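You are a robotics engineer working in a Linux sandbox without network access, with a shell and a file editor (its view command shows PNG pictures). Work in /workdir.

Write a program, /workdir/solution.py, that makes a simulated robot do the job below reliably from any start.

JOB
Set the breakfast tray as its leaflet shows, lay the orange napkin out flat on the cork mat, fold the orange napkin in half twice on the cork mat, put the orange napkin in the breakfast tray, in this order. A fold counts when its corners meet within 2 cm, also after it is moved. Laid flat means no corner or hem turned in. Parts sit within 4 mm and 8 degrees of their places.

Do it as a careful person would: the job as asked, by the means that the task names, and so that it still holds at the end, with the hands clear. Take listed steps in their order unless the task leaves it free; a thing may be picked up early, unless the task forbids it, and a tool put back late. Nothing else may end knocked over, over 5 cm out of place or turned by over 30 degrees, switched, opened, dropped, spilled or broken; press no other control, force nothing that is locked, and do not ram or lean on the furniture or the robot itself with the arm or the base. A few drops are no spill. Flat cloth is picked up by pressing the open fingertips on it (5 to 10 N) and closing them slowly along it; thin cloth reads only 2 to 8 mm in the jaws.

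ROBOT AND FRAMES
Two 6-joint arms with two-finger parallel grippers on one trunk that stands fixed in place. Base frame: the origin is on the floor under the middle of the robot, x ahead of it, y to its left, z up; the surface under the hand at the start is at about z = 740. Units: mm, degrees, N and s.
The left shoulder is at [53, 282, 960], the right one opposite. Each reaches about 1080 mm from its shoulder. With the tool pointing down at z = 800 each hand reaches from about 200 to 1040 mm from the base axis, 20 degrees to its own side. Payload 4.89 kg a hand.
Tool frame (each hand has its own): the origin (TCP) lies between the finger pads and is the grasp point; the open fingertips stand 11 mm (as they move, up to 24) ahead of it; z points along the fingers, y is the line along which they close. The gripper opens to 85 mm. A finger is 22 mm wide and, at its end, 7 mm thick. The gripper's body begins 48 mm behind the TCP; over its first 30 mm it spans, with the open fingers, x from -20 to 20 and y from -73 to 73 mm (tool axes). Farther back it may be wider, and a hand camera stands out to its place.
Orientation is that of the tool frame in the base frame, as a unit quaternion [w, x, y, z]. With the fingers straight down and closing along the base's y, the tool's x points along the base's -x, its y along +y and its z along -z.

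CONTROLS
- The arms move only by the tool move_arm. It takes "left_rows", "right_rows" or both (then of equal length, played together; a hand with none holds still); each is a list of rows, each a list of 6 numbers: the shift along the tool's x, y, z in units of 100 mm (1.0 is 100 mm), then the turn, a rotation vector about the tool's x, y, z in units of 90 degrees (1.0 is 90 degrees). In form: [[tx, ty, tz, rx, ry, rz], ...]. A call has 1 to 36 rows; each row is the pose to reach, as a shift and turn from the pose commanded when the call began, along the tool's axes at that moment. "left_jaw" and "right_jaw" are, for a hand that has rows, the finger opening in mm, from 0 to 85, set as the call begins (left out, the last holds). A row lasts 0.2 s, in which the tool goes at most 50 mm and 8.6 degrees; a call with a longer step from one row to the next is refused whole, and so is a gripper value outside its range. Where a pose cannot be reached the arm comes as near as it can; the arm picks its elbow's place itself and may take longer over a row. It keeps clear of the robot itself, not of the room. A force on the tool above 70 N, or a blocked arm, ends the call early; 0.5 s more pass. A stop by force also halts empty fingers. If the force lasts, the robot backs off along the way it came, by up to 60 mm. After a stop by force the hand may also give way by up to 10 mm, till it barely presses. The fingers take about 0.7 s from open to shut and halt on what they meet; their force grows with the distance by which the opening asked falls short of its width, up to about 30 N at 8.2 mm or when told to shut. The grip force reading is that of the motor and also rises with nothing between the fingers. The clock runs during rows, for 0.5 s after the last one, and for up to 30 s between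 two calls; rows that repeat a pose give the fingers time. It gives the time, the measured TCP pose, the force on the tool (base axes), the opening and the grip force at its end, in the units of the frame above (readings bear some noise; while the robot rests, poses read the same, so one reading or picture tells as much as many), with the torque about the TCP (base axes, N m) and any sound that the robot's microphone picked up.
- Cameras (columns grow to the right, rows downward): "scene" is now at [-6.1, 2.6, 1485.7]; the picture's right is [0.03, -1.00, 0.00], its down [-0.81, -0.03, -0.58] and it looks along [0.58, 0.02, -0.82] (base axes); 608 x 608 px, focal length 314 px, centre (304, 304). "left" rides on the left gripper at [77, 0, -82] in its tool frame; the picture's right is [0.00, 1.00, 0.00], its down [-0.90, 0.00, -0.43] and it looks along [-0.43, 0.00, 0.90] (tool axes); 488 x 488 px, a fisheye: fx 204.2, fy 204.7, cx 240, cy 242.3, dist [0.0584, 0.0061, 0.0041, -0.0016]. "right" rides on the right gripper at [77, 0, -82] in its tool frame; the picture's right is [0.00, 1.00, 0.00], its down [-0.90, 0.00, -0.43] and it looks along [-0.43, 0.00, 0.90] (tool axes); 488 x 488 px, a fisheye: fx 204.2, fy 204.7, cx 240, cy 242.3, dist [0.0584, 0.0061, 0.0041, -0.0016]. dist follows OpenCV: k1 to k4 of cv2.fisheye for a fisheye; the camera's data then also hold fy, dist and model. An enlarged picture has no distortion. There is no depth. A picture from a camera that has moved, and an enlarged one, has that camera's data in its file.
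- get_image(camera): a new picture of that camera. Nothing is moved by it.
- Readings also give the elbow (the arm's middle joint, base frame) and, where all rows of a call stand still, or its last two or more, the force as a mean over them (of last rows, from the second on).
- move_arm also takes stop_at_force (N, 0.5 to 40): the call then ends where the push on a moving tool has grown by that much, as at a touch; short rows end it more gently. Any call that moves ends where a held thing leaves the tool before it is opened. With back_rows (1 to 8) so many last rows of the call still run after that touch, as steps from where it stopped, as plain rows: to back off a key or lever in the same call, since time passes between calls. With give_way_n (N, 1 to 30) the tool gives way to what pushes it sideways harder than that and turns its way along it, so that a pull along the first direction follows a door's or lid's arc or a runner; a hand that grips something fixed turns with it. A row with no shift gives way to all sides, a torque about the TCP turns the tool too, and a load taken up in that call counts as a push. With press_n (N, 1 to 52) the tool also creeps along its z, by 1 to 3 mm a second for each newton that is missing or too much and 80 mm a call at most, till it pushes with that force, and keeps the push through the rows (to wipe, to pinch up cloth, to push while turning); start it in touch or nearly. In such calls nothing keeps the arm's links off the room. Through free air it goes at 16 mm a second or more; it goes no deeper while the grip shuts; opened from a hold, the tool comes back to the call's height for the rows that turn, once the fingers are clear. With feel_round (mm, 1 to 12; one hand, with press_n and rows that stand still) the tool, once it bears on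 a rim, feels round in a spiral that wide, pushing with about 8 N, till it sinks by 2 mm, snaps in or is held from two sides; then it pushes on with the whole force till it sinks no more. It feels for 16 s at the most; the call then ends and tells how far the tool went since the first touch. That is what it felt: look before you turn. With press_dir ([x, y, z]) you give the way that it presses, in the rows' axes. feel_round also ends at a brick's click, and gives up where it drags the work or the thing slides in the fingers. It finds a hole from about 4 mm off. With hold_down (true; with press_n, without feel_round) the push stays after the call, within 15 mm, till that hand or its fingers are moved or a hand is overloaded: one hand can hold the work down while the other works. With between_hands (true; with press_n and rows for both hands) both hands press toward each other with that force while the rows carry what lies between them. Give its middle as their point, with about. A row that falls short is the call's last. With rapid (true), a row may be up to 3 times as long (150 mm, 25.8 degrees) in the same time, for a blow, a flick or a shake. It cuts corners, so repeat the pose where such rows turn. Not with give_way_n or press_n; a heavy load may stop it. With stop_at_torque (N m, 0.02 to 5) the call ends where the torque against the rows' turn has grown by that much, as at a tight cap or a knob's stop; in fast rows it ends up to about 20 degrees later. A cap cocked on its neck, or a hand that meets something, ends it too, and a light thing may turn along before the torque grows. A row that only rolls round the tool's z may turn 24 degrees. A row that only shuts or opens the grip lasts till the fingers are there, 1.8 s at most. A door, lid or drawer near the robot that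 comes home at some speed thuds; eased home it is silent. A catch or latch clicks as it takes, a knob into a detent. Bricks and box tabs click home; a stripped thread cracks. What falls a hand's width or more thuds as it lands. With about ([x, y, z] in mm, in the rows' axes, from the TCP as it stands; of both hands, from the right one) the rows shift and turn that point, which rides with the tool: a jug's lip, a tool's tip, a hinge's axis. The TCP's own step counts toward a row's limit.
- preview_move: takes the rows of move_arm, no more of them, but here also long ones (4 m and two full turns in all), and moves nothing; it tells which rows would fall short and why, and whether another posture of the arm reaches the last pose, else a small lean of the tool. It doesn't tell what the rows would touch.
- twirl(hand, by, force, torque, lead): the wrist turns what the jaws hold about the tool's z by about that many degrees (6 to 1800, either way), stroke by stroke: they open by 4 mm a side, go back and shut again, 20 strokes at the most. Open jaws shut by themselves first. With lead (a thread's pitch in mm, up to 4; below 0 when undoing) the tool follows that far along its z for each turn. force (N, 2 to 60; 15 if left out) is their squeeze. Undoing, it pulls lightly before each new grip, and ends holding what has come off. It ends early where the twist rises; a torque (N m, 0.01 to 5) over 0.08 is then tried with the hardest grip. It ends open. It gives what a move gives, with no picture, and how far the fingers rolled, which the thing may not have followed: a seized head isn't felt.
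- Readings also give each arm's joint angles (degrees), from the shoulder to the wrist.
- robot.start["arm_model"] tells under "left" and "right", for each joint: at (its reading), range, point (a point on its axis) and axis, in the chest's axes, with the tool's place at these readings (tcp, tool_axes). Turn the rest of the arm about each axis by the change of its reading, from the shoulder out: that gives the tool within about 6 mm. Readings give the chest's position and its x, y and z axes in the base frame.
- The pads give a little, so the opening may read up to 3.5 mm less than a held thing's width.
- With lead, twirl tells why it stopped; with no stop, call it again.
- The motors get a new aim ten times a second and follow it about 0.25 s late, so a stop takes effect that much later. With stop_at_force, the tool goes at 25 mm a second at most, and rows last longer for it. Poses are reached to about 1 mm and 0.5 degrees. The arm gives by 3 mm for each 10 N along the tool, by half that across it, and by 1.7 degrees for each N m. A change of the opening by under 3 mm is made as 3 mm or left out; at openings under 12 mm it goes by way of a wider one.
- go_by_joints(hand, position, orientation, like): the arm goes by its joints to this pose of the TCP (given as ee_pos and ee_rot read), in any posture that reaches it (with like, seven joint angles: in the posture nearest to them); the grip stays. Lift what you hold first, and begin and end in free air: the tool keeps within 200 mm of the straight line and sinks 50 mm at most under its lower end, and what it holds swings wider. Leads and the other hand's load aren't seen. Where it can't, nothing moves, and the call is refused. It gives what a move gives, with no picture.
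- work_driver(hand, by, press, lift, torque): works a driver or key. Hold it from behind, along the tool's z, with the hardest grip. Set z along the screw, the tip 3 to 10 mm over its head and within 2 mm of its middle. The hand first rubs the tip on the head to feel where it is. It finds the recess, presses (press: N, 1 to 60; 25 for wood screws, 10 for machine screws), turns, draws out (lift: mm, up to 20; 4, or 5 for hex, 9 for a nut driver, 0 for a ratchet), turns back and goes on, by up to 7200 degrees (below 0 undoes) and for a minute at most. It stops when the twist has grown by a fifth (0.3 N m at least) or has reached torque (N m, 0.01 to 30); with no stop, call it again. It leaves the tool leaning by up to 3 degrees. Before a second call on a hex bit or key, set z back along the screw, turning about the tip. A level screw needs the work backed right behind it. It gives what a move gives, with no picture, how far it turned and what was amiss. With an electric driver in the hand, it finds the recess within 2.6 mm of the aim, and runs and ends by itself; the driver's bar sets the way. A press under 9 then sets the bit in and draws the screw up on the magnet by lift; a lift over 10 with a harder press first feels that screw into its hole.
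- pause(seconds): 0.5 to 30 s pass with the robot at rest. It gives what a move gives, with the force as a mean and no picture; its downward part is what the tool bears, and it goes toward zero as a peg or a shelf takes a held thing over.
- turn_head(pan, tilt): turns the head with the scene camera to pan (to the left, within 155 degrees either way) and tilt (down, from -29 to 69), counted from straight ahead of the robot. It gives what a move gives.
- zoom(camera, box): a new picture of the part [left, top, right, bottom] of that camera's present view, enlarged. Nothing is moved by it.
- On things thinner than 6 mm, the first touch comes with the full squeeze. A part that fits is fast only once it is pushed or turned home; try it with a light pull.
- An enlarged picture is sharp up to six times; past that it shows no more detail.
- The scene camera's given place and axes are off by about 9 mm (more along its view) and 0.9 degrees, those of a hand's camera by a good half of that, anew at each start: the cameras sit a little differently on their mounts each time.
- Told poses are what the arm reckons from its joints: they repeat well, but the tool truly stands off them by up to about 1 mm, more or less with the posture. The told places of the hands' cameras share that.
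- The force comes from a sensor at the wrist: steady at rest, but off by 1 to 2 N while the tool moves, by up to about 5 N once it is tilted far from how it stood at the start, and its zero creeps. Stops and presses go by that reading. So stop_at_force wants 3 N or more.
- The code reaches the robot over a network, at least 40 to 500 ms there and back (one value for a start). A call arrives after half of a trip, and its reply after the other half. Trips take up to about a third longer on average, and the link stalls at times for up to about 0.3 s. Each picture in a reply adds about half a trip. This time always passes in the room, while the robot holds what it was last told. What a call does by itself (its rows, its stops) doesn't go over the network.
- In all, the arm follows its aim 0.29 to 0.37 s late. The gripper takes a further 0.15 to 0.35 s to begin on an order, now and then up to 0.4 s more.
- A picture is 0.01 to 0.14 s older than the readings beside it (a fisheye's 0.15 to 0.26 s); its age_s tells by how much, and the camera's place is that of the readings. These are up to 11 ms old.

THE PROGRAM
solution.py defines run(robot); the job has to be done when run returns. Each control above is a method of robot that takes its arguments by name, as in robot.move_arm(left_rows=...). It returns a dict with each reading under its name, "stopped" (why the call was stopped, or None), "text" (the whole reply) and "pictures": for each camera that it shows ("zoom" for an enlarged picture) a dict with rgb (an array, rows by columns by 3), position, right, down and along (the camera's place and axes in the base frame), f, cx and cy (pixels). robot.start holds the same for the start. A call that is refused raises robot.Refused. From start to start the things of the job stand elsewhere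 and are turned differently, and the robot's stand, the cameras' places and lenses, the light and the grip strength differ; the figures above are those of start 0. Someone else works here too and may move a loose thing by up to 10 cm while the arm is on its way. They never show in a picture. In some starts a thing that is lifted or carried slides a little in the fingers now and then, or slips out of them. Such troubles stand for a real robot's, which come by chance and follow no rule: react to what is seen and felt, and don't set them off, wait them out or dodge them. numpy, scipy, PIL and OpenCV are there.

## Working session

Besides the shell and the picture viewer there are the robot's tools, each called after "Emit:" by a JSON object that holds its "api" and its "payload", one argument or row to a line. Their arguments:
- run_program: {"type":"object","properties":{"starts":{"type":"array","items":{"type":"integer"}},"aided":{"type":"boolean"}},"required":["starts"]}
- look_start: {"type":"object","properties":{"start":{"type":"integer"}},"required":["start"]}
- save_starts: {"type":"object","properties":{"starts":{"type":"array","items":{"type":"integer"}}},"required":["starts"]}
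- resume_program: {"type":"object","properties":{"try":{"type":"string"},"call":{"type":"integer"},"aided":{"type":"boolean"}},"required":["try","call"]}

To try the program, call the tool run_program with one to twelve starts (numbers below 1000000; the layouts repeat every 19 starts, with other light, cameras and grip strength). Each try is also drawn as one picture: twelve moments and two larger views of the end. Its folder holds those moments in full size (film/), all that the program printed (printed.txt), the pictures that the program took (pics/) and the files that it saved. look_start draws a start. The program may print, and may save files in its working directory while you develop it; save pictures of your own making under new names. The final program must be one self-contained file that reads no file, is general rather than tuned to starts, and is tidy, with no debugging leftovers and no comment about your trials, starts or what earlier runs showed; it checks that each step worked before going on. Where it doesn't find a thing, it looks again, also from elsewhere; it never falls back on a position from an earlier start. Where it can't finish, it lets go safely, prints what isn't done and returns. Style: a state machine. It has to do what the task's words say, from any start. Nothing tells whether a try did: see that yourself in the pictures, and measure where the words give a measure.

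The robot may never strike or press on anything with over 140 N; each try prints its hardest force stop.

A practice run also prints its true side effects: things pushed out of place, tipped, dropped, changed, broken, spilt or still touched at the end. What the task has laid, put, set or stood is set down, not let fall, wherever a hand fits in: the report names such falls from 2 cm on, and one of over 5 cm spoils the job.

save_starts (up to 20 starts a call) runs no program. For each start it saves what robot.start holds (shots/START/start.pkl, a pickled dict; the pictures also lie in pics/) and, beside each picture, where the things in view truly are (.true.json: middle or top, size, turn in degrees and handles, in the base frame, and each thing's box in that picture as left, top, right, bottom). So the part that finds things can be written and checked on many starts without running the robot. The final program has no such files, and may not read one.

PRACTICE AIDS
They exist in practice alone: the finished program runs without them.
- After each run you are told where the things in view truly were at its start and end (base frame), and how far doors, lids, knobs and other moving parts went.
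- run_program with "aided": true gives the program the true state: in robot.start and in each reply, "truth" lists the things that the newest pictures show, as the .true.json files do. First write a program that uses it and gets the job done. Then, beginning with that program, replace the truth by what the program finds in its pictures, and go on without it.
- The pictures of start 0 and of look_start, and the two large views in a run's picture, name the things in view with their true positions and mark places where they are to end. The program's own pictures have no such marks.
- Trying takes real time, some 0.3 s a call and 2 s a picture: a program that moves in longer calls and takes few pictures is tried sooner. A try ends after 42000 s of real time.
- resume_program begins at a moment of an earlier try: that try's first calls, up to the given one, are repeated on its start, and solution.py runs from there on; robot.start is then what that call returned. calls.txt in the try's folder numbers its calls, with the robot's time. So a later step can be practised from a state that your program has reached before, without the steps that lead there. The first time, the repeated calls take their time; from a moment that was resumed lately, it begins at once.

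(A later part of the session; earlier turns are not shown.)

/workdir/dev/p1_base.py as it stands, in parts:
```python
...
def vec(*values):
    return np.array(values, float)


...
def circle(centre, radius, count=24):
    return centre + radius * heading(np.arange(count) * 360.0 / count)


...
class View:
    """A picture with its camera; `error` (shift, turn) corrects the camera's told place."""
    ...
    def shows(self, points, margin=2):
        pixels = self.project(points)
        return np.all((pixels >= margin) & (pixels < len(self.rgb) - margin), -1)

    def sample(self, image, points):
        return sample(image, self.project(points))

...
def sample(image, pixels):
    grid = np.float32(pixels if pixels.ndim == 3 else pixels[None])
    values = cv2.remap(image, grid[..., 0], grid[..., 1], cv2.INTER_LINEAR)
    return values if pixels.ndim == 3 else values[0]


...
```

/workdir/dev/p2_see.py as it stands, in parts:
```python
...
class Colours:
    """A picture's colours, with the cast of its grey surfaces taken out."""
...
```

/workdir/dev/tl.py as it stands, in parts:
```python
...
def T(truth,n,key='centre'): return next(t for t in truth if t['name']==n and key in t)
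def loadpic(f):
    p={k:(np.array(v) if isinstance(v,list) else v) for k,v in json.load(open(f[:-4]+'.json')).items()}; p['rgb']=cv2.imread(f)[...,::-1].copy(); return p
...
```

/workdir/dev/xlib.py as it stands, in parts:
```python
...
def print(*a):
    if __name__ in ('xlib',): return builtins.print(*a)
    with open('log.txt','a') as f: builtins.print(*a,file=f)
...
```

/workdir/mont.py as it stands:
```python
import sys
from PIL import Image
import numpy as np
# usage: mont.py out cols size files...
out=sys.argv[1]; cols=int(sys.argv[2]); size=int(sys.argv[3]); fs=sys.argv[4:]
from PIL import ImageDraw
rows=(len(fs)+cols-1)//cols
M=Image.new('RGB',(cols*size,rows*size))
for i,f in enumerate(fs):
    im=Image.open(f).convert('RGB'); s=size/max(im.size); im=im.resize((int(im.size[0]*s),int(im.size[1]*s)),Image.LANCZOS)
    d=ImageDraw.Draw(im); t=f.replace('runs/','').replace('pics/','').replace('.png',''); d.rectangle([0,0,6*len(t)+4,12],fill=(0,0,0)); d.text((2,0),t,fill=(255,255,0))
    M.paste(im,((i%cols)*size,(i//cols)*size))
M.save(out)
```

```bash
cd /workdir; cat dev/p6_tray.py dev/dbg.py dev/e5.py dev/tl.py; cat mk
```

```text
# ----------------------------------------------------------- state machine

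PARK_Z = 1120.0
HOVER_Z = 880.0
CARRY_Z = 812.0


class Stuck(Exception):
    """The job cannot be finished."""


class Survey:
    """States that find the mat and the tray. Each state is a method that returns the next one."""

    def __init__(self, body):
        self.body = body
        self.facing = body.readings["head pan, tilt"][0]
        self.mat = self.tray = None
        self.attempts = Counter()

    def attempt(self, what, limit):
        """Counts one more go at something, and tells how many came before."""
        if self.attempts[what] >= limit:
            raise Stuck("could not " + what)
        self.attempts[what] += 1
        return self.attempts[what] - 1

    def parking(self, hand):
        angle = 1.5 * self.facing + 22 * SIDE[hand]
        return Pose(at_height(shoulder(hand) + 430 * heading(angle), PARK_Z), tool_down(angle + 18 * SIDE[hand]))

    def find_mat(self):
        tries = self.attempt("find the cork mat", 5)
        self.body.travel({hand: self.parking(hand) for hand in SIDE}, PARK_Z)
        self.body.turn_head(self.facing + (0, 25, -25, 50, -50)[tries], 48)
        self.mat = find_slab(self.body.look("scene"), MAT_SIZE, 700 * heading(self.facing), self.facing)
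        return self.find_tray if self.mat else self.find_mat

    def find_tray(self):
        tries = self.attempt("find the tray", 8)
        over = self.mat.point(-30, (-350, -500, -200, 0)[tries % 4], 1050)
        self.body.travel({"right": camera_over("right", over, self.mat.yaw)}, 1050, jaws=85, settle=1)
        self.tray = find_slab(self.body.look("right"), TRAY_SIZE, over, self.mat.yaw)
        return self.calibrate_cameras if self.tray else self.find_tray

    def calibrate_cameras(self):
        """Finds how the head's and the right hand's cameras sit, from the tray's and the mat's edges."""
        body, mat = self.body, self.mat
        around_tray = circle(self.tray.centre, 235)
        pictures = [("right", body.zoom("right", around_tray).picture),
                    ("scene", body.zoom("scene", circle(mat.centre, 300)).picture)]
        for turn, z in ((-80, 900), (0, 865), (100, 900)):
            body.travel({"right": camera_over("right", mat.point(-150, -150, z), mat.yaw + turn)}, z, settle=2)
            pictures.append(("right", body.zoom("right", circle(mat.point(-150, -150), 110)).picture))
        errors, self.mat, self.tray, seen = calibrate(pictures, mat, self.tray)
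        body.errors.update(errors)
        return self.choose_part if seen > 0.6 else self.find_mat


class TraySetting(Survey):
    """States that stand the parts in the tray's rack, with the right hand."""

    def __init__(self, body):
        super().__init__(body)
        self.waiting = list(PARTS)
        self.things = []
        self.target = self.width = None

    @property
    def part(self):
        return self.waiting[0]

    def loose(self, kind):
        return [thing.foot for thing in self.things if thing.kind == kind]

    def note(self, seen):
        """Updates where the things stand that are not in the rack yet."""
        seats = [seat_of(part, self.tray) for part in PARTS if part not in self.waiting]
        for thing in seen:
            if all(norm(level(thing.foot - seat)) > 20 for seat in seats):
                self.forget(thing.foot)
                if thing.kind != "pot":
                    self.things = [old for old in self.things if old.kind != thing.kind]
                self.things.append(thing)

    def forget(self, place):
        self.things = [thing for thing in self.things if norm(level(thing.foot - place)) > 22]

    def missing(self):
        wanted = Counter(part.kind for part in self.waiting)
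        return [kind for kind in wanted if len(self.loose(kind)) != wanted[kind]]

    def choose_part(self):
        if not self.waiting:
            return self.inspect_napkin
        if self.part.kind in self.missing():
            return self.search_parts
        feet = self.loose(self.part.kind)
        self.target = feet[0]
        return self.tell_salt if len(feet) > 1 else self.pick_part

    def search_parts(self):
        """Looks over the tray's surroundings, tile by tile, till everything still needed is found."""
        tries = self.attempt("find the " + self.part.name, 5)
        ahead, left, z = ((-70, 0, 1020), (-150, -80, 980), (-120, 150, 980))[tries % 3]
        self.body.travel({"right": camera_over("right", self.tray.point(ahead, left, z), self.tray.yaw)},
                         HOVER_Z, jaws=85, settle=2)
        self.things = []
        for tile in ((-180, 130), (-180, -40), (-180, -210), (-30, -240), (-150, 280), (-30, -70), (-30, 100),
                     (0, 270), (120, -240)):
            centre = self.tray.point(*tile)
            self.note(find_things(self.body.zoom("right", circle(centre + 40 * UP, 115)), centre, 150))
            if not self.missing():
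                break
        return self.choose_part

    def tell_salt(self):
        """Looks at both pots from the side; the paler one holds the salt."""
        self.attempt("tell the salt from the pepper", 8)
        shades = []
        for foot in self.loose("pot"):
            others = [thing.foot for thing in self.things if thing.foot is not foot]

            def free_view(turn):
                line = foot + np.outer((30, 50, 70), heading(self.tray.yaw + turn))
                return min(45, *(norm((line - other)[:, :2]).min() for other in others))

            side = max((-60, 60, -90, 90, -30, 30), key=free_view)
            eye = at_height(foot + 190 * heading(self.tray.yaw + side), HOVER_Z)
            self.body.travel({"right": camera_over("right", eye, self.tray.yaw - 45 * np.sign(side))},
                             HOVER_Z, jaws=85, settle=1)
            view = self.body.zoom("right", circle(foot + 25 * UP, 60))
            seen = nearest(find_things(view, foot, 40, ["pot"]), "pot", foot, 15)
            if seen is None:
                return self.search_parts
            shades.append(paleness(view, seen))
        self.target = self.loose("pot")[int(np.argmax(shades))]
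        return self.pick_part if max(shades) > 1.15 * min(shades) else self.search_parts

    def sight(self, pose, jaws):
        """Goes to the pose and gives (view, the target's mark as seen), or None if it has gone."""
        self.body.travel({"right": pose}, pose.p[2], jaws=jaws, settle=2)
        view = self.body.zoom("right", circle(self.target + 40 * UP, 75))
        seen = find_things(view, self.target, 110)
        foot = nearest(seen, self.part.kind, self.target, 18)
        self.forget(self.target)
        self.note(seen)
        return None if foot is None else (view, foot + SHAPES[self.part.kind].mark * UP)

    def grip_yaw(self, opening):
        others = [thing for thing in self.things if norm(level(thing.foot - self.target)) > 22]
        others += [Thing(part.kind, seat_of(part, self.tray)) for part in PARTS
                   if part not in self.waiting and part.hole != self.part.hole]
        yaws = self.tray.yaw + np.arange(-90, 91, 10)
        return max(yaws, key=lambda yaw: min(finger_room(self.target, yaw, opening, others, self.tray), 12)
                   - 0.01 * abs(yaw - self.tray.yaw))

    def pick_part(self):
        self.attempt("pick up the " + self.part.name, 7)
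        body, shape = self.body, SHAPES[self.part.kind]
        opening = 2 * shape.radius + 14
        first = self.sight(camera_over("right", at_height(self.target, HOVER_Z), self.tray.yaw), 85)
        if first is None:
            return self.choose_part
        self.target = first[1] - shape.mark * UP
        grip = tool_down(self.grip_yaw(opening))
        second = self.sight(Pose(at_height(self.target, HOVER_Z - 20), grip), opening)
        if second is None:
            return self.choose_part
        foot = triangulate([first, second]) - shape.mark * UP
        if not -3 < foot[2] - TABLE_Z < 32 or norm(level(foot - self.target)) > 6:
            return self.choose_part
        lift = self.part.tips + tip_length(2 * shape.radius)
        arrived = (body.move({"right": [Pose(foot + (shape.height + 32) * UP, grip)]})
                   and body.move({"right": [Pose(foot + lift * UP, grip)]}, speed=25, stop_at_force=5))
        if arrived:
            body.stay(["right"], jaws=2 * shape.radius - (5 if self.part.kind == "egg" else 10))
            self.width = body.opening("right")
            if abs(self.width - 2 * shape.radius) < 4.5:
                self.forget(foot)
                return self.carry_part
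        self.let_go()
        return self.search_parts

    def let_go(self):
        self.body.stay(["right"], jaws=2 * SHAPES[self.part.kind].radius + 10)
        self.body.move({"right": [self.body.raised("right", HOVER_Z)]}, speed=120, settle=1)

    def holding(self):
        return self.body.opening("right") > self.width - 2

    def carry_part(self):
        """Brings the part over the rack, and takes a fresh look at where the tray stands."""
        body = self.body
        body.travel({"right": camera_over("right", self.tray.point(-40, RACK_LINE, HOVER_Z + 15), self.tray.yaw)},
                    HOVER_Z, settle=2)
        if self.holding():
            rack = np.array([self.tray.point(a, b, 760) for a in (-130, 130) for b in (-180, 0)])
            tray, seen = refine_slab(body.zoom("right", rack), self.tray)
            if seen > 0.2:
                self.tray = tray
            return self.seat_part
        self.let_go()
        return self.search_parts

    def seat_part(self):
        body, part = self.body, self.part
        home = Pose(seat_of(part, self.tray) + (part.tips + tip_length(self.width)) * UP, tool_down(self.tray.yaw))
        body.travel({"right": Pose(home.p + (RACK_DEPTH + 14) * UP, home.R)}, HOVER_Z + 15, settle=1)
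        if self.holding():
            body.move({"right": [Pose(home.p - 3 * UP, home.R)]}, speed=12, stop_at_force=3.5)
            if part.kind != "egg" and body.pose("right").p[2] > home.p[2] + 4:
                body.stay(["right"], 5, press_n=6, feel_round=4)
        self.let_go()
        return self.check_part

    def check_part(self):
        seat = seat_of(self.part, self.tray)
        view = self.body.zoom("right", circle(seat + 40 * UP, 45))
        if nearest(find_things(view, seat, 50, [self.part.kind]), self.part.kind, seat, 3.5) is None:
            return self.search_parts
        self.waiting.pop(0)
        return self.choose_part



# ---- dev logging
import time, pickle, traceback
np.set_printoptions(precision=1, suppress=True, linewidth=200)
T0=time.time()
def LOG(*a):
    with open('log.txt','a') as f: print(*a,file=f)
class Spy:
    def __init__(s,r):
        s._r=r; s.start=r.start; s.Refused=r.Refused; s.n=0; s.truth=r.start.get('truth'); s.t=0; s.npic=0
        if 'left_ee_pos' not in s.start: s.start=s.pause(seconds=0.5)
    def thing(s,n,key='centre'): return next((t for t in s.truth or [] if t['name']==n and key in t),None)
    def __getattr__(s,name):
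        def call(**k):
            r=getattr(s._r,name)(**k); s.n+=1; s.t=r.get('time_s',s.t)
            if r.get('truth'): s.truth=r['truth']
            m=f"  [{s.n} {s.t}s r{time.time()-T0:.0f}] {name} "+' '.join(f"{a.replace('left','l').replace('right','r')}={len(v) if a.endswith('rows') else (round(v,1) if isinstance(v,float) else v)}" for a,v in k.items() if a!='box')
            for h in SIDE:
                if h+'_rows' in k and h+'_ee_pos' in r: m+=f" | {h[0]} {r[h+'_ee_pos']} o{r[h+'_opening']} g{r[h+'_gripper_force']} F{r[h+'_ft_force']}"
            if r['pictures']: s.npic+=1; m+=f' PIC{s.npic}'
            for l in r['text'].split('\n'):
                if not l.startswith(('time_s','left_','right_','chest','head','left joints','right joints','taken')) and 'has an f' not in l and l.strip(): m+='\n     TEXT '+l[:200]
            t=s.thing('orange napkin')
            if t and t.get('own_corners')!=s.__dict__.get('last'):
                s.last=t.get('own_corners'); m+=f"\n     nap {[[int(v) for v in c] for c in t['own_corners']]} {t.get('lies_open')} {t.get('top_z')}"
            LOG(m); return r
        return call
def traced(name,fmt=str):
    f=globals()[name]
    def g(*a,**k):
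        r=f(*a,**k); LOG('    ->',name,fmt(r)); return r
    globals()[name]=g
traced('find_things',lambda r:[(t.kind,np.round(t.foot,1).tolist()) for t in r]); traced('triangulate'); traced('paleness')
traced('refine_slab',lambda r:(np.round(r[0].place,2).tolist(),round(r[1],2)))
def _cal(r):
    pickle.dump((r[0],r[1].place,r[2].place),open('cal.pkl','wb')); return ({k:np.round(v,3).tolist() for k,v in r[0].items()},np.round(r[1].place,2).tolist(),np.round(r[2].place,2).tolist(),round(r[3],2))
traced('calibrate',_cal)
def drive(job,state,until=()):
    try:
        while state is not None and state.__name__ not in until:
            LOG('STATE',state.__name__); state=state()
    except Exception:
        LOG(traceback.format_exc()); print(traceback.format_exc()[-200:])
    return state
class Job(TraySetting):
    def inspect_napkin(self): return None
def run(robot):
    spy=Spy(robot); job=Job(Body(spy)); drive(job,job.find_mat)
    job.body.travel({"right": camera_over("right", job.tray.point(-70,0,1020), job.tray.yaw)},900); job.body.look('right')
    for t in spy.truth or []:
        if 'tilt' in t: LOG('END',t['name'],t['centre'],t['tilt'],t['foot_top_z'])
import pickle,time,glob,json,sys,os
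for f in sorted(glob.glob('/workdir/dev/p[1-8]_*.py')): exec(compile(open(f).read(),f,'exec'))
np.set_printoptions(precision=1, suppress=True, linewidth=200)
def T(truth,n,key='centre'): return next(t for t in truth if t['name']==n and key in t)
def loadpic(f):
    p={k:(np.array(v) if isinstance(v,list) else v) for k,v in json.load(open(f[:-4]+'.json')).items()}; p['rgb']=cv2.imread(f)[...,::-1].copy(); return p
def grid(ims,cols,out='/workdir/pics/m.png',size=None):
    if size: ims=[cv2.resize(i,(size,size*i.shape[0]//i.shape[1]),interpolation=cv2.INTER_AREA) for i in ims]
    ims=list(ims)+[np.zeros_like(ims[0])]*(-len(ims)%cols)
    cv2.imwrite(out,np.vstack([np.hstack(ims[i:i+cols]) for i in range(0,len(ims),cols)])[...,::-1])
#!/bin/bash
cd /workdir/dev; cat "$@" > ../solution.py; python3 -m py_compile ../solution.py; date
```

```bash
cd /workdir; cat dev/xlib.py dev/e4.py; ls runs; nproc; free -g; python3 -c "import mujoco" ; pip list 2>/dev/null | head -50
```

```text
import time, json
import numpy as np, cv2
from scipy.spatial.transform import Rotation as Rot
np.set_printoptions(precision=1, suppress=True, linewidth=200)
UP=np.array([0,0,1.0])
import builtins
def print(*a):
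    if __name__ in ('xlib',): return builtins.print(*a)
    with open('log.txt','a') as f: builtins.print(*a,file=f)
def unit(v):
    v=np.asarray(v,float); return v/np.linalg.norm(v)
def rz(a): return Rot.from_euler('z',a,degrees=True).as_matrix()
def rot(axis,a): return Rot.from_rotvec(unit(axis)*np.radians(a)).as_matrix()
def down(yaw=0): return rz(yaw)@np.diag([-1.,1,-1])
def frame(z,x):
    z=unit(z); x=np.asarray(x,float); x=unit(x-z*(x@z)); return np.column_stack([x,np.cross(z,x),z])
def tip(w): return 11+np.sqrt(57.15**2-(w/2-5.8)**2)-43.8
def V(*a): return np.array(a,float)
def project(c,P):
    d=np.asarray(P,float)-c['position']; x,y,z=d@c['right'],d@c['down'],d@c['along']
    if 'dist' in c:
        r=np.hypot(x,y); t=np.arctan2(r,z); k=c['dist']; td=t*(1+k[0]*t**2+k[1]*t**4+k[2]*t**6+k[3]*t**8)
        return np.stack([c['cx']+c['f']*td*x/r,c['cy']+c['fy']*td*y/r],-1)
    return np.stack([c['cx']+c['f']*x/z,c['cy']+c['f']*y/z],-1)
class X:
    def __init__(s,robot):
        s.r=robot; s.st=dict(robot.start); s.t0=time.time(); s.truth=robot.start.get('truth'); s.scene=None; s.n=0
        if 'left_ee_pos' not in s.st: s.upd(robot.pause(seconds=0.5))
    def upd(s,r):
        s.n+=1
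        if 'left_ee_pos' in r: s.st=r
        if r.get('truth'): s.truth=r['truth']
        if r['stopped']: print('STOPPED',r['stopped'])
        for l in r['text'].split('\n'):
            if not l.startswith(('time_s','left_','right_','chest','head','left joints','right joints')) and 'has an f' not in l and l.strip() and l.strip()!='taken': print('   TEXT',l[:300])
        return r
    def pose(s,h):
        q=s.st[h+'_ee_rot']; return np.array(s.st[h+'_ee_pos'],float),Rot.from_quat([q[1],q[2],q[3],q[0]]).as_matrix()
    def go(s,left=None,right=None,speed=200,jaw=None,turn=40,hold=0,**o):
        W={h:([w] if isinstance(w,tuple) else w) for h,w in (('left',left),('right',right)) if w is not None}
        cur={h:s.pose(h) for h in W}; D={h:[] for h in W}
        for i in range(max(len(w) for w in W.values())):
            nx={}
            for h in W:
                p,R=W[h][min(i,len(W[h])-1)]; nx[h]=(cur[h][0] if p is None else np.array(p,float),cur[h][1] if R is None else R)
            rv={h:Rot.from_matrix(cur[h][1].T@nx[h][1]).as_rotvec() for h in W}
            n=max(1,int(np.ceil(max(max(np.linalg.norm(nx[h][0]-cur[h][0])/(speed*.2),np.degrees(np.linalg.norm(rv[h]))/(turn*.2)) for h in W))))
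            for h in W:
                for k in range(1,n+1): D[h].append((cur[h][0]+(nx[h][0]-cur[h][0])*k/n,cur[h][1]@Rot.from_rotvec(rv[h]*k/n).as_matrix()))
            cur=nx
        for h in W: D[h]+= [D[h][-1]]*hold
        N=len(next(iter(D.values()))); i=0
        while i<N:
            a={}
            for h in W:
                p0,R0=s.pose(h)
                a[h+'_rows']=[[float(v) for v in np.r_[R0.T@(p-p0)/100,Rot.from_matrix(R0.T@R).as_rotvec()/(np.pi/2)]] for p,R in D[h][i:i+36]]
            m=min(next((k for k,r in enumerate(rows) if np.linalg.norm(r[3:])>1.85),len(rows)) for rows in a.values())
            a={k:v[:m] for k,v in a.items()}
            if jaw is not None and i==0:
                for h in W:
                    j=jaw.get(h) if isinstance(jaw,dict) else jaw
                    if j is not None: a[h+'_jaw']=float(j)
            r=s.upd(s.r.move_arm(**a,**o)); i+=m
            if r['stopped']: break
        return r
    def one(s,h,w,**o): return s.go(**{h:w},**o)
    def still(s,hs,n=1,jaw=None,**o):
        a={}
        for h in ([hs] if isinstance(hs,str) else hs):
            a[h+'_rows']=[[0]*6]*n
            if jaw is not None: a[h+'_jaw']=float(jaw)
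        return s.upd(s.r.move_arm(**a,**o))
    def head(s,pan,tilt):
        s.upd(s.r.turn_head(pan=pan,tilt=tilt)); s.scene=None
    def img(s,c):
        p=s.upd(s.r.get_image(camera=c))['pictures'][c]
        if c=='scene': s.scene=p
        return p
    def zoom(s,P,rad=250):
        if s.scene is None: s.img('scene')
        c=s.scene; u=project(c,P); h=c['f']*rad/((np.asarray(P)-c['position'])@c['along'])
        u=np.clip(u,h,607-h)
        return s.upd(s.r.zoom(camera='scene',box=[int(u[0]-h),int(u[1]-h),int(u[0]+h),int(u[1]+h)]))['pictures']['zoom']
    def hz(s,h,box): return s.upd(s.r.zoom(camera=h,box=box))['pictures']['zoom']
    def thing(s,n,key=None): return next((t for t in s.truth if t['name']==n and (key is None or key in t)),None)
    def corners(s): return np.array(s.thing('orange napkin')['own_corners'])
    def log(s,m):
        t=s.thing('orange napkin') if s.truth else None
        print(f"[{s.n} {s.st['time_s']}s real {time.time()-s.t0:.0f}] {m}",*[f"| {h[0]} {s.st[h+'_ee_pos']} o{s.st[h+'_opening']} F{s.st[h+'_ft_force']}" for h in ('left','right')])
        if t: print('      nap',[[int(v) for v in c] for c in t.get('own_corners',t.get('corners'))],t.get('lies_open'),t.get('top_z'),{k:v for k,v in t.items() if k not in('name','centre','corners','own_corners','lies_open','top_z','box')})
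def ik(h,p,R):
    s=1 if h=='left' else -1
    z=R[:,2]; W=np.asarray(p,float)-242*z-V(60,s*420,960); r=np.hypot(W[0],W[1])
    if r<140: return None
    phi=np.arctan2(W[1],W[0])+s*np.arcsin(134/r); f=V(np.cos(phi),np.sin(phi),0); n=V(-f[1],f[0],0)
    a5=np.cross(z,n); sn=np.linalg.norm(a5); a5/=sn
    w1=W-100*a5; d=np.hypot(w1@f,w1[2])
    if d>816.5: return None
    q3=np.arccos((d*d-425**2-392**2)/(2*425*392)); q2=np.pi/2-np.arctan2(w1[2],w1@f)-np.arctan2(392*np.sin(q3),425+392*np.cos(q3))
    q4=q2+q3+np.arctan2(a5[2],a5@f); q5=np.arccos(z@n); x0=-a5
    q6=s*np.arctan2(np.cross(x0,R[:,0])@-z,x0@R[:,0])
    return np.degrees([-s*phi,q2,q3,q4,q5,q6])
def yaw_for(close,near=0):
    a=np.degrees(np.arctan2(close[1],close[0]))-90
    return (a-near+90)%180-90+near
def pinch(x,G,w=36,press=6,z=740):
    x.go(**{h:(V(p[0],p[1],z+tip(w)+60),R) for h,(p,R) in G.items()},jaw=w)
    x.go(**{h:(V(p[0],p[1],z+tip(w)+3),R) for h,(p,R) in G.items()},speed=120); x.log('down')
    x.still(list(G),3,press_n=press); x.log('pressed')
    x.still(list(G),5,jaw=0,press_n=press); x.log('closed')

def topview(c,ctr,half=400,z=744):
    g=np.arange(half,-half,-1.); P=np.stack(np.broadcast_arrays(ctr[0]+g[:,None],ctr[1]+g[None,:],float(z)),-1)
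    u=project(c,P).astype('float32'); return cv2.remap(c['rgb'],u[...,0],u[...,1],cv2.INTER_LINEAR),P
def napmask(im):
    f=cv2.GaussianBlur(im,(0,0),1).astype(float)+1; r,g,b=f[...,0],f[...,1],f[...,2]
    m=((r>1.25*g)&((g-b)<0.40*(r-b))&(r>40)).astype('uint8')
    m=cv2.morphologyEx(m,cv2.MORPH_CLOSE,np.ones((5,5)))
    n,l,st,_=cv2.connectedComponentsWithStats(m); return l==1+np.argmax(st[1:,4])
def tipdir(x,pic,ctr,frm):
    im,P=topview(pic,ctr); Q=P[napmask(im)]; t=Q[np.argmax(np.linalg.norm((Q-frm)[:,:2],axis=1))]
    return t,unit(Q[np.linalg.norm(Q-t,axis=1)<35].mean(0)-t)
def handcam(x,h):
    c=dict(x.r.start['pictures'][h]); p,R=x.pose(h)
    c.update(position=p+R@V(77,0,-82),right=R@V(0,1,0),down=R@V(-.903,0,-.429),along=R@V(-.429,0,.903)); return c
def hzoom(x,h,P,rad):
    c=handcam(x,h); a=np.linspace(0,6.28,16); u=project(c,P+rad*np.stack([np.cos(a),np.sin(a),0*a],1))
    lo=np.clip(u.min(0),0,487); hi=np.clip(u.max(0),0,487)
    return x.hz(h,[int(lo[0]),int(lo[1]),int(hi[0]),int(hi[1])])
import pickle
def run(robot):
    x=X(robot); D={}
    mat=V(*x.thing('cork mat')['top']); tr=x.thing('breakfast tray','centre'); tray=V(*tr['centre']); Y=tr['yaw']+90
    T={t['name']:t for t in x.truth if 'centre' in t}; D['truth']=x.truth
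    pan=x.st['head pan, tilt'][0]
    park={h:(V(60,s*420,1120)+rz(pan*1.5+s*22)@V(430,0,0),down(pan*1.5+s*40)) for h,s in (('left',1),('right',-1))}
    x.go(**{h:[(V(*x.pose(h)[0][:2],1120),None),park[h]] for h in park},speed=240)
    x.head(pan,48); D['scene']=x.img('scene')
    u=rz(Y)@V(1,0,0); v=rz(Y)@V(0,1,0)
    D['both']=x.zoom((mat+tray)/2,430); D['tray']=x.zoom(tray-u*90-v*50,280); D['nap']=x.zoom(mat+v*130,380)
    for i,(dy,c) in enumerate(((0,tray-u*60+v*60),(90,tray-u*60+v*100),(-90,tray-u*100-v*30))):
        R=down(Y+dy); p=V(c[0],c[1],1050)-R@V(77,0,0)
        while ik('right',p,R) is None or ik('right',p,R)[2]<15: p=p-10*unit(V(p[0]-60,p[1]+420,0))
        x.go(right=[(None,down(Y)),(p,R)] if i==2 else (p,R),speed=240,hold=1); x.log('view')
        D['cal%d'%i]=hzoom(x,'right',tray-u*40,230); D['fish%d'%i]=x.img('right')
    for n in ('egg cup','boiled egg','little jam jar','salt pot','pepper pot'):
        c=V(*T[n]['centre'])
        x.go(right=(V(c[0],c[1],850),down(Y)),speed=240,jaw=70,hold=1); x.log(n)
        D[n]=hzoom(x,'right',c,55)
    D['end']=x.truth
    pickle.dump(D,open('data.pkl','wb'))
002_start0
003_start0
004_start0
004_start17
004_start4
005_start0
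005_start1
005_start3
005_start4
005_start5
005_start6
005_start7
005_start8
006_start1
006_start10
006_start11
006_start14
006_start2
006_start5
006_start7
006_start9
007_start1
007_start10
007_start14
007_start2
2
               total        used        free      shared  buff/cache   available
Mem:               3           0           3           0           0           3
Swap:              0           0           0
```

```bash
cd /workdir; ls runs/005*; ls shots/0 shots/0/pics; python3 -c "
import json
for t in json.load(open('shots/0/pics/000_scene.true.json')): print(t)
" | cut -c1-700
```

```text
runs/005_start0:
calls.txt
film
film.png
log.txt
pics
printed.txt
solution.py

runs/005_start1:
calls.txt
film
film.png
log.txt
pics
printed.txt
solution.py

runs/005_start3:
calls.txt
film
film.png
log.txt
pics
printed.txt
solution.py

runs/005_start4:
calls.txt
film
film.png
log.txt
pics
printed.txt
solution.py

runs/005_start5:
calls.txt
film
film.png
log.txt
pics
printed.txt
solution.py

runs/005_start6:
calls.txt
film
film.png
log.txt
pics
printed.txt
solution.py

runs/005_start7:
calls.txt
film
film.png
log.txt
pics
printed.txt
solution.py

runs/005_start8:
calls.txt
film
film.png
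log.txt
pics
printed.txt
solution.py
shots/0:
pics
start.pkl

shots/0/pics:
000_left.json
000_left.png
000_left.true.json
000_right.json
000_right.png
000_right.true.json
000_scene.json
000_scene.png
000_scene.true.json
time_s
things
```

View /workdir/start0/pics/000_scene.png

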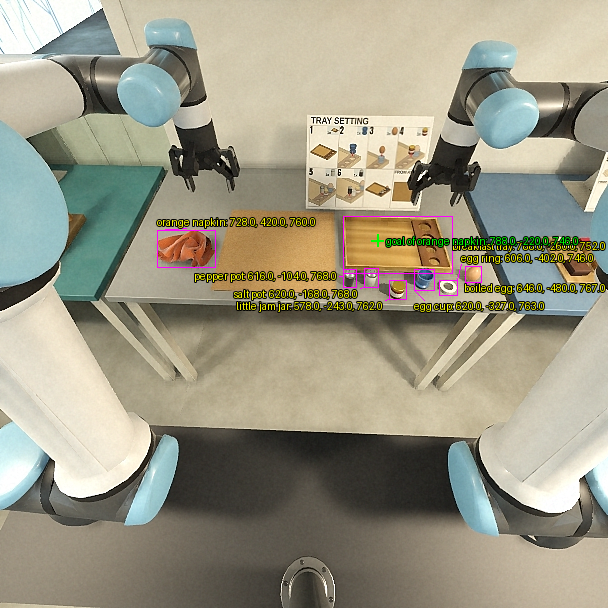

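View /workdir/runs/005_start0/film.png

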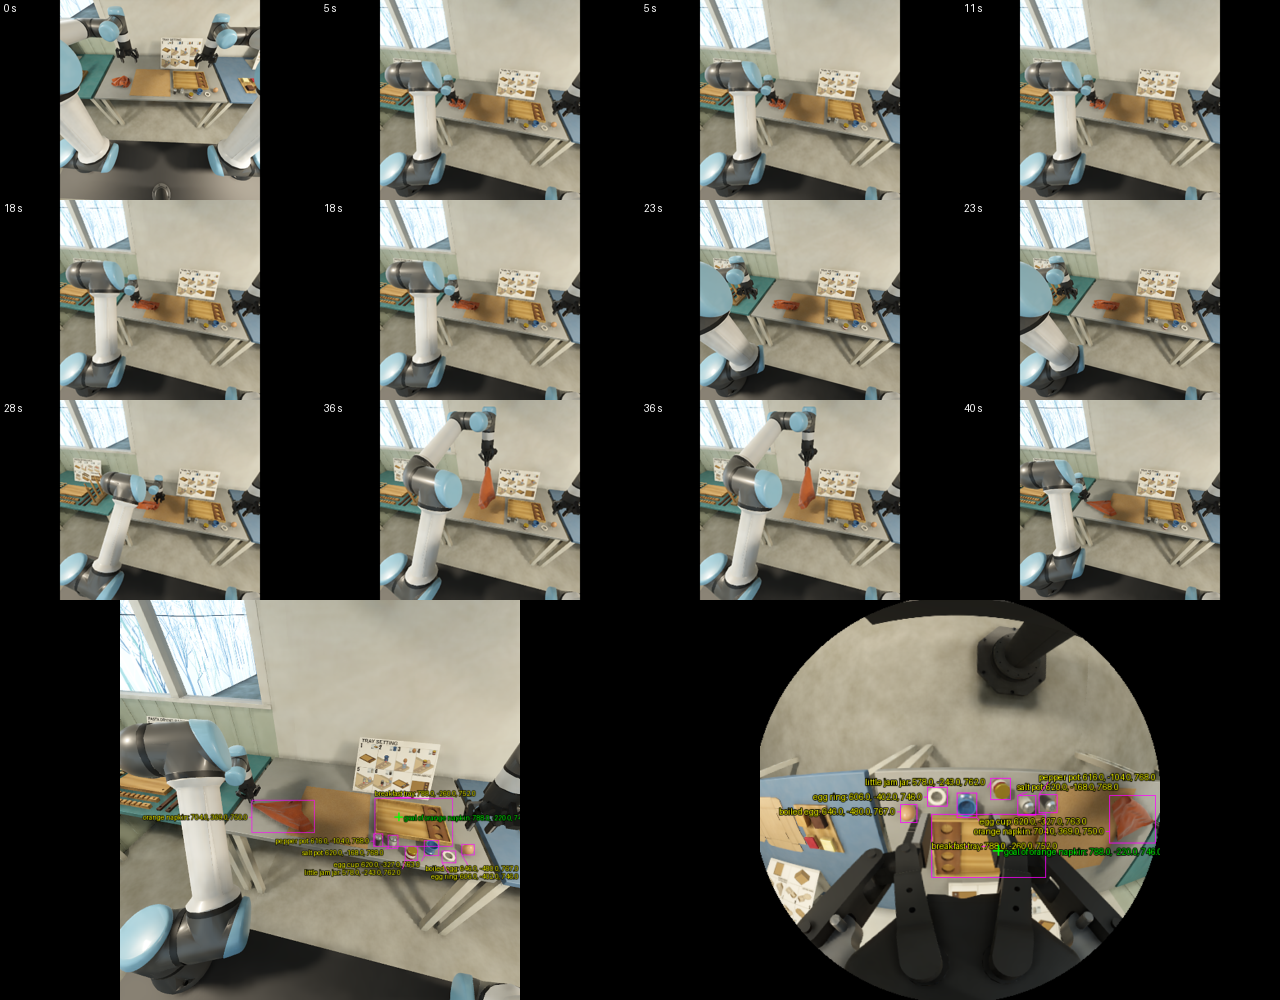

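```bash
cd /workdir; cat dev/e3.py; cat runs/005_start0/log.txt | cut -c1-220; ls runs/005_start0/pics;  python3 -c "
import json
for t in json.load(open('shots/0/pics/000_scene.true.json'))['things']: print(t)
" | cut -c1-400
```

```text
def run(robot):
    x=X(robot)
    nap=x.thing('orange napkin'); c=V(*nap['centre']); mat=V(*x.thing('cork mat')['top'])
    var={728:0,657:1,789:2,658:3,692:4,739:5,715:6,660:7}[int(c[0])]
    across,depth,w=[(0,8,36),(1,15,40),(0,15,40),(1,22,50),(0,8,36),(1,15,40),(0,15,40),(1,22,50)][var]
    print('variant',across,depth,w)
    x.head(12,42)
    x.go(right=(V(500,-350,1050),down()),left=(V(c[0],c[1]+50,860),down()),jaw=45)
    x.go(left=(V(c[0],c[1]+50,772),down()),speed=120); x.still('left',1,jaw=0); x.log('grab')
    A=V(mat[0]-40,mat[1]+40,0)
    x.go(left=[(V(c[0],c[1],950),down()),(A+UP*1180,down())],speed=240); x.log('lift')
    L=1180-x.corners()[:,2].min()
    x.go(left=[(A+UP*(743+L-10),down()),(A+V(0,L+10,785),down())],speed=200); x.log('laid')
    x.still('left',1,jaw=45)
    x.go(left=[(A+V(0,L+10,880),down()),(V(520,520,1000),down())],speed=240); x.log('away')
    pic=x.zoom(A+V(0,150,745),280); t,d=tipdir(x,pic,A+V(0,150,0),A+V(0,L+10,743))
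    C=x.corners(); k=C[np.argmin(np.linalg.norm(C-t,axis=1))]; print('tip',t,d,k)
    close=np.cross(UP,d) if across else d
    p=k+d*depth; y=yaw_for(close,20)
    pinch(x,{'left':(p,down(y))},w=w,press=7,z=743)
    x.zoom(p,70)
    H=A+V(0,-30,1220)
    x.go(left=[(V(p[0],p[1],900),down(y)),(H,down(y))],speed=240); x.log('lift')
    x.zoom(H-V(0,0,230),250); x.log('pic')
    x.go(left=[(A+V(0,-30,1150),down(y)),(A+V(0,390,785),down(y))],speed=200); x.log('laid')
    x.zoom(A+V(0,180,745),280)
variant 0 8 36
[4 11.3s real 57] grab | l [728.5, 470.0, 772.9] o6.3 F[0.1, 0.5, 1.8] | r [499.8, -350.2, 1050.0] o45.1 F[-0.4, 0.7, 0.5]
      nap [[679, 434, 741], [741, 335, 742], [751, 533, 749], [695, 513, 741]] 0.22 794.0 {}
[5 14.6s real 84] lift | l [723.0, 164.9, 1178.7] o3.6 F[-0.2, 0.0, -0.5] | r [499.8, -350.1, 1050.0] o45.1 F[-0.2, 0.7, 0.8]
      nap [[672, 153, 953], [796, 155, 931], [725, 201, 1135], [683, 213, 1122]] 0.12 1176.0 {}
[6 18.2s real 116] laid | l [723.6, 424.9, 786.2] o3.6 F[0.1, -0.3, 0.4] | r [499.7, -349.9, 1050.1] o45.1 F[-0.4, 0.6, -0.3]
      nap [[679, 280, 754], [795, 201, 746], [746, 473, 757], [676, 474, 742]] 0.36 783.0 {}
[8 22.8s real 136] away | l [520.2, 520.6, 1000.3] o45.1 F[-0.2, 0.2, -0.5] | r [500.0, -349.7, 1050.1] o45.1 F[-0.2, 0.6, 0.4]
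      nap [[680, 281, 754], [795, 201, 746], [762, 483, 757], [678, 477, 741]] 0.39 783.0 {}
tip [783. 188. 744.] [-0.6  0.8  0. ] [795. 201. 746.]
[12 28.5s real 146] down | l [789.9, 207.1, 768.7] o36.3 F[0.3, 0.3, -0.2] | r [500.0, -349.9, 1050.1] o45.1 F[0.2, 0.7, 0.7]
      nap [[680, 281, 754], [795, 201, 746], [762, 483, 757], [678, 477, 741]] 0.39 783.0 {}
[13 30.0s real 153] pressed | l [790.4, 207.0, 767.0] o36.8 F[-2.2, 0.2, 9.9] | r [499.7, -349.9, 1050.2] o45.1 F[0.2, 0.5, 0.6]
      nap [[680, 281, 754], [795, 201, 746], [762, 483, 757], [678, 477, 741]] 0.39 783.0 {}
[14 32.5s real 167] closed | l [790.3, 207.7, 768.4] o1.7 F[0.4, 0.8, 5.6] | r [499.8, -349.9, 1050.2] o45.1 F[0.3, 0.5, 0.8]
      nap [[683, 281, 756], [789, 207, 748], [778, 481, 749], [678, 477, 741]] 0.4 784.0 {}
[16 35.6s real 187] lift | l [722.8, 132.9, 1216.1] o1.7 F[-0.3, -0.6, -0.9] | r [500.1, -349.8, 1050.0] o45.1 F[0.0, 0.6, 0.1]
      nap [[738, 111, 941], [722, 132, 1196], [776, 157, 915], [644, 153, 813]] 0.15 1198.0 {}
[17 35.6s real 189] pic | l [722.8, 132.9, 1216.1] o1.7 F[-0.3, -0.6, -0.9] | r [500.1, -349.8, 1050.0] o45.1 F[0.0, 0.6, 0.1]
      nap [[764, 117, 946], [722, 132, 1197], [769, 165, 916], [652, 145, 811]] 0.15 1199.0 {}
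[18 40.0s real 212] laid | l [724.9, 556.1, 786.0] o1.7 F[-0.2, -0.4, -0.7] | r [499.9, -349.9, 1050.1] o45.1 F[0.1, 0.6, 0.4]
      nap [[785, 295, 772], [724, 555, 766], [779, 311, 744], [640, 194, 744]] 0.47 773.0 {}
000_left.json
000_left.png
000_right.json
000_right.png
000_scene.json
000_scene.png
012_scene.json
012_scene.png
013_zoom.json
013_zoom.png
019_zoom.json
019_zoom.png
022_zoom.json
022_zoom.png
024_zoom.json
024_zoom.png
{'name': 'egg cup', 'centre': [620.0, -327.0, 763.0], 'size': [48.0, 48.0, 46.0], 'yaw': -99.0, 'tilt': 0, 'foot_top_z': [740.0, 786.0], 'box': [414, 269, 434, 290]}
{'name': 'boiled egg', 'centre': [646.0, -480.0, 767.0], 'size': [41.0, 41.0, 54.0], 'yaw': 27.0, 'tilt': 0, 'foot_top_z': [740.0, 794.0], 'box': [465, 266, 481, 282]}
{'name': 'salt pot', 'centre': [620.0, -168.0, 768.0], 'size': [32.0, 32.0, 56.0], 'yaw': 9.0, 'tilt': 0, 'foot_top_z': [740.0, 796.0], 'box': [364, 268, 378, 287]}
{'name': 'pepper pot', 'centre': [616.0, -104.0, 768.0], 'size': [32.0, 32.0, 56.0], 'yaw': 99.0, 'tilt': 0, 'foot_top_z': [740.0, 796.0], 'box': [343, 269, 356, 287]}
{'name': 'little jam jar', 'centre': [578.0, -243.0, 762.0], 'size': [39.0, 39.0, 45.0], 'yaw': 9.0, 'tilt': 0, 'foot_top_z': [740.0, 785.0], 'box': [389, 280, 406, 299]}
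{'name': 'orange napkin', 'centre': [728.0, 420.0, 760.0], 'corners': [[696.0, 510.0, 740.0], [673.0, 357.0, 741.0], [794.0, 387.0, 741.0], [768.0, 535.0, 752.0]], 'top_z': 796.0, 'own_corners': [[690.0, 433.0, 743.0], [741.0, 335.0, 743.0], [768.0, 535.0, 752.0], [696.0, 510.0, 740.0]], 'lies_open': 0.22, 'box': [157, 230, 215, 267]}
{'name': 'cork mat', 'top': [763.0, 125.0, 743.0], 'size': [380.0, 380.0], 'yaw': -90.0}
{'name': 'breakfast tray', 'top': [788.0, -220.0, 746.0], 'size': [234.0, 224.0], 'yaw': -90.0}
{'name': 'egg ring', 'centre': [606.0, -402.0, 746.0], 'size': [48.0, 48.0, 12.0], 'yaw': -90.0, 'tilt': 0, 'foot_top_z': [740.0, 752.0], 'box': [439, 280, 457, 295]}
{'name': 'breakfast tray', 'centre': [788.0, -260.0, 752.0], 'size': [330.0, 240.0, 24.0], 'yaw': -90.0, 'tilt': 0, 'foot_top_z': [740.0, 764.0], 'box': [343, 216, 452, 273]}
```

```bash
cd /workdir; python3 mont.py pics/m.png 4 400 runs/005_start0/pics/*zoom.png runs/005_start3/pics/*zoom.png runs/005_start5/pics/*zoom.png
```

```text
(no output)
```

View /workdir/pics/m.png

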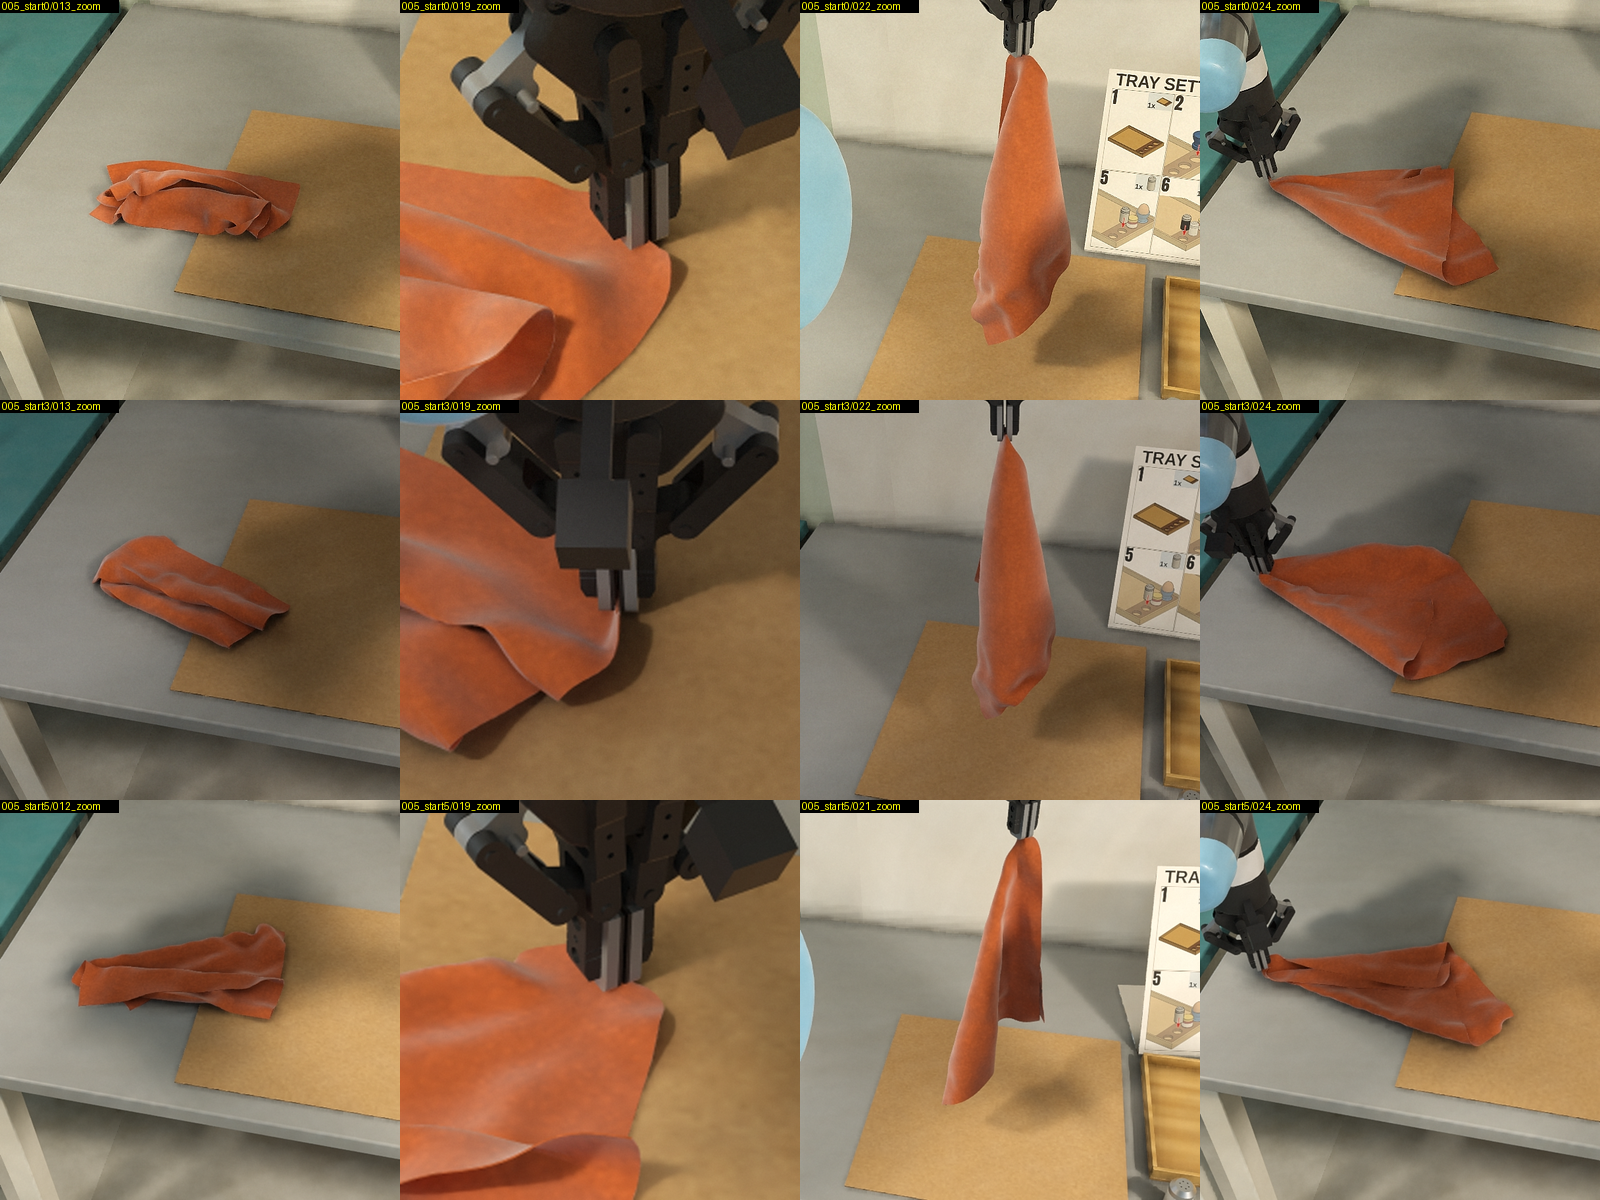

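```bash
cd /workdir
cat > dev/t5.py <<'E'
exec(open('/workdir/dev/tl.py').read())
for s in range(20):
    row=[]
    for cam in ('scene','left','right'):
        p=loadpic(f'/workdir/shots/{s}/pics/000_{cam}.png'); tr=json.load(open(f'/workdir/shots/{s}/pics/000_scene.true.json'))['things']
        v=View(p); hsv=cv2.cvtColor(np.float32(p['rgb']),cv2.COLOR_RGB2HSV); c=Colours(p['rgb'])
        try: n=vec(*T(tr,'orange napkin')['centre']); m=vec(*T(tr,'cork mat','top')['top'])
        except StopIteration: continue
        f=lambda im,q,r:np.median(v.sample(im,circle(q,r))) if v.shows(q) else -1
        row.append('%s n%3.0f m%3.0f | wb n%3.0f m%3.0f'%(cam[0],f(hsv[...,0].copy(),n,25),f(hsv[...,0].copy(),m,100),f(c.hue,n,25),f(c.hue,m,100)))
    print(s,'   '.join(row), m[:2], T(tr,'cork mat','top')['yaw'])
E
python3 dev/t5.py; which gcc cc clang
```

```text
0 s n 18 m 35 | wb n 16 m 35   l n 18 m 36 | wb n 16 m 34   r n 18 m 36 | wb n 16 m 35 [763. 125.] -90.0
1 s n 17 m 34 | wb n 16 m 33   l n 17 m 35 | wb n 15 m 33   r n -1 m 35 | wb n -1 m 34 [663. 175.] -90.0
2 s n 17 m 33 | wb n 14 m 33   l n 17 m 34 | wb n 14 m 33   r n 16 m 32 | wb n 14 m 33 [613. -25.] -90.0
3 s n 15 m 33 | wb n 14 m 33   l n 28 m 33 | wb n 22 m 33   r n 17 m 34 | wb n 15 m 33 [713. 125.] -90.0
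4 s n 17 m 33 | wb n 15 m 34   l n 16 m 32 | wb n 16 m 34   r n 17 m 35 | wb n 15 m 33 [663. 125.] -90.0
5 s n 18 m 34 | wb n 17 m 35   l n 19 m 37 | wb n 18 m 34   r n 18 m 37 | wb n 15 m 34 [713.  25.] -90.0
6 s n 18 m 34 | wb n 16 m 33   l n 18 m 34 | wb n 16 m 32   r n 17 m 36 | wb n 13 m 33 [763. 125.] -90.0
7 s n 17 m 33 | wb n 14 m 33   l n 17 m 32 | wb n 17 m 34   r n 15 m 32 | wb n 13 m 34 [713.  25.] -90.0
8 s n 15 m 32 | wb n 15 m 33   l n 16 m 35 | wb n 15 m 33   r n 16 m 34 | wb n 16 m 33 [663. 125.] -90.0
9 s n 17 m 34 | wb n 15 m 34   l n 19 m 36 | wb n 17 m 34   r n 17 m 35 | wb n 14 m 34 [813.  75.] -90.0
10 s n 16 m 36 | wb n 15 m 34   l n 18 m 36 | wb n 16 m 33   r n -1 m 38 | wb n -1 m 34 [463. 125.] -90.0
11 s n 18 m 36 | wb n 15 m 34   l n 18 m 33 | wb n 17 m 34   r n 16 m 36 | wb n 14 m 34 [813. 175.] -90.0
12 s n 15 m 34 | wb n 13 m 32   l n 17 m 34 | wb n 14 m 32   r n 16 m 34 | wb n 15 m 32 [813. 125.] -90.0
13 s n 16 m 33 | wb n 15 m 33   l n 36 m 35 | wb n 25 m 34   r n 18 m 35 | wb n 16 m 34 [813. 125.] -90.0
14 s n 19 m 39 | wb n 15 m 35   l n 19 m 36 | wb n 15 m 35   r n 43 m 37 | wb n 94 m 41 [ 663. -486.] -135.0
15 s n 16 m 33 | wb n 15 m 33   l n 15 m 34 | wb n 14 m 32   r n 15 m 33 | wb n 15 m 33 [663. -25.] -90.0
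16 s n 16 m 31 | wb n 15 m 32   l n 34 m 32 | wb n224 m 32   r n 16 m 31 | wb n 16 m 33 [813.  75.] -90.0
17 s n 16 m 32 | wb n 16 m 33   l n 18 m 33 | wb n 16 m 33   r n 17 m 36 | wb n 15 m 33 [713.  75.] -90.0
18 s n 18 m 35 | wb n 16 m 33   l n 18 m 35 | wb n 14 m 33   r n 17 m 36 | wb n 15 m 33 [713. 125.] -90.0
19 s n 15 m 31 | wb n 14 m 32   l n 16 m 31 | wb n 15 m 32   r n -1 m 32 | wb n -1 m 32 [763. 125.] -90.0which: no gcc in (/usr/local/sbin:/usr/local/bin:/usr/sbin:/usr/bin:/sbin:/bin)
which: no cc in (/usr/local/sbin:/usr/local/bin:/usr/sbin:/usr/bin:/sbin:/bin)
which: no clang in (/usr/local/sbin:/usr/local/bin:/usr/sbin:/usr/bin:/sbin:/bin)
```

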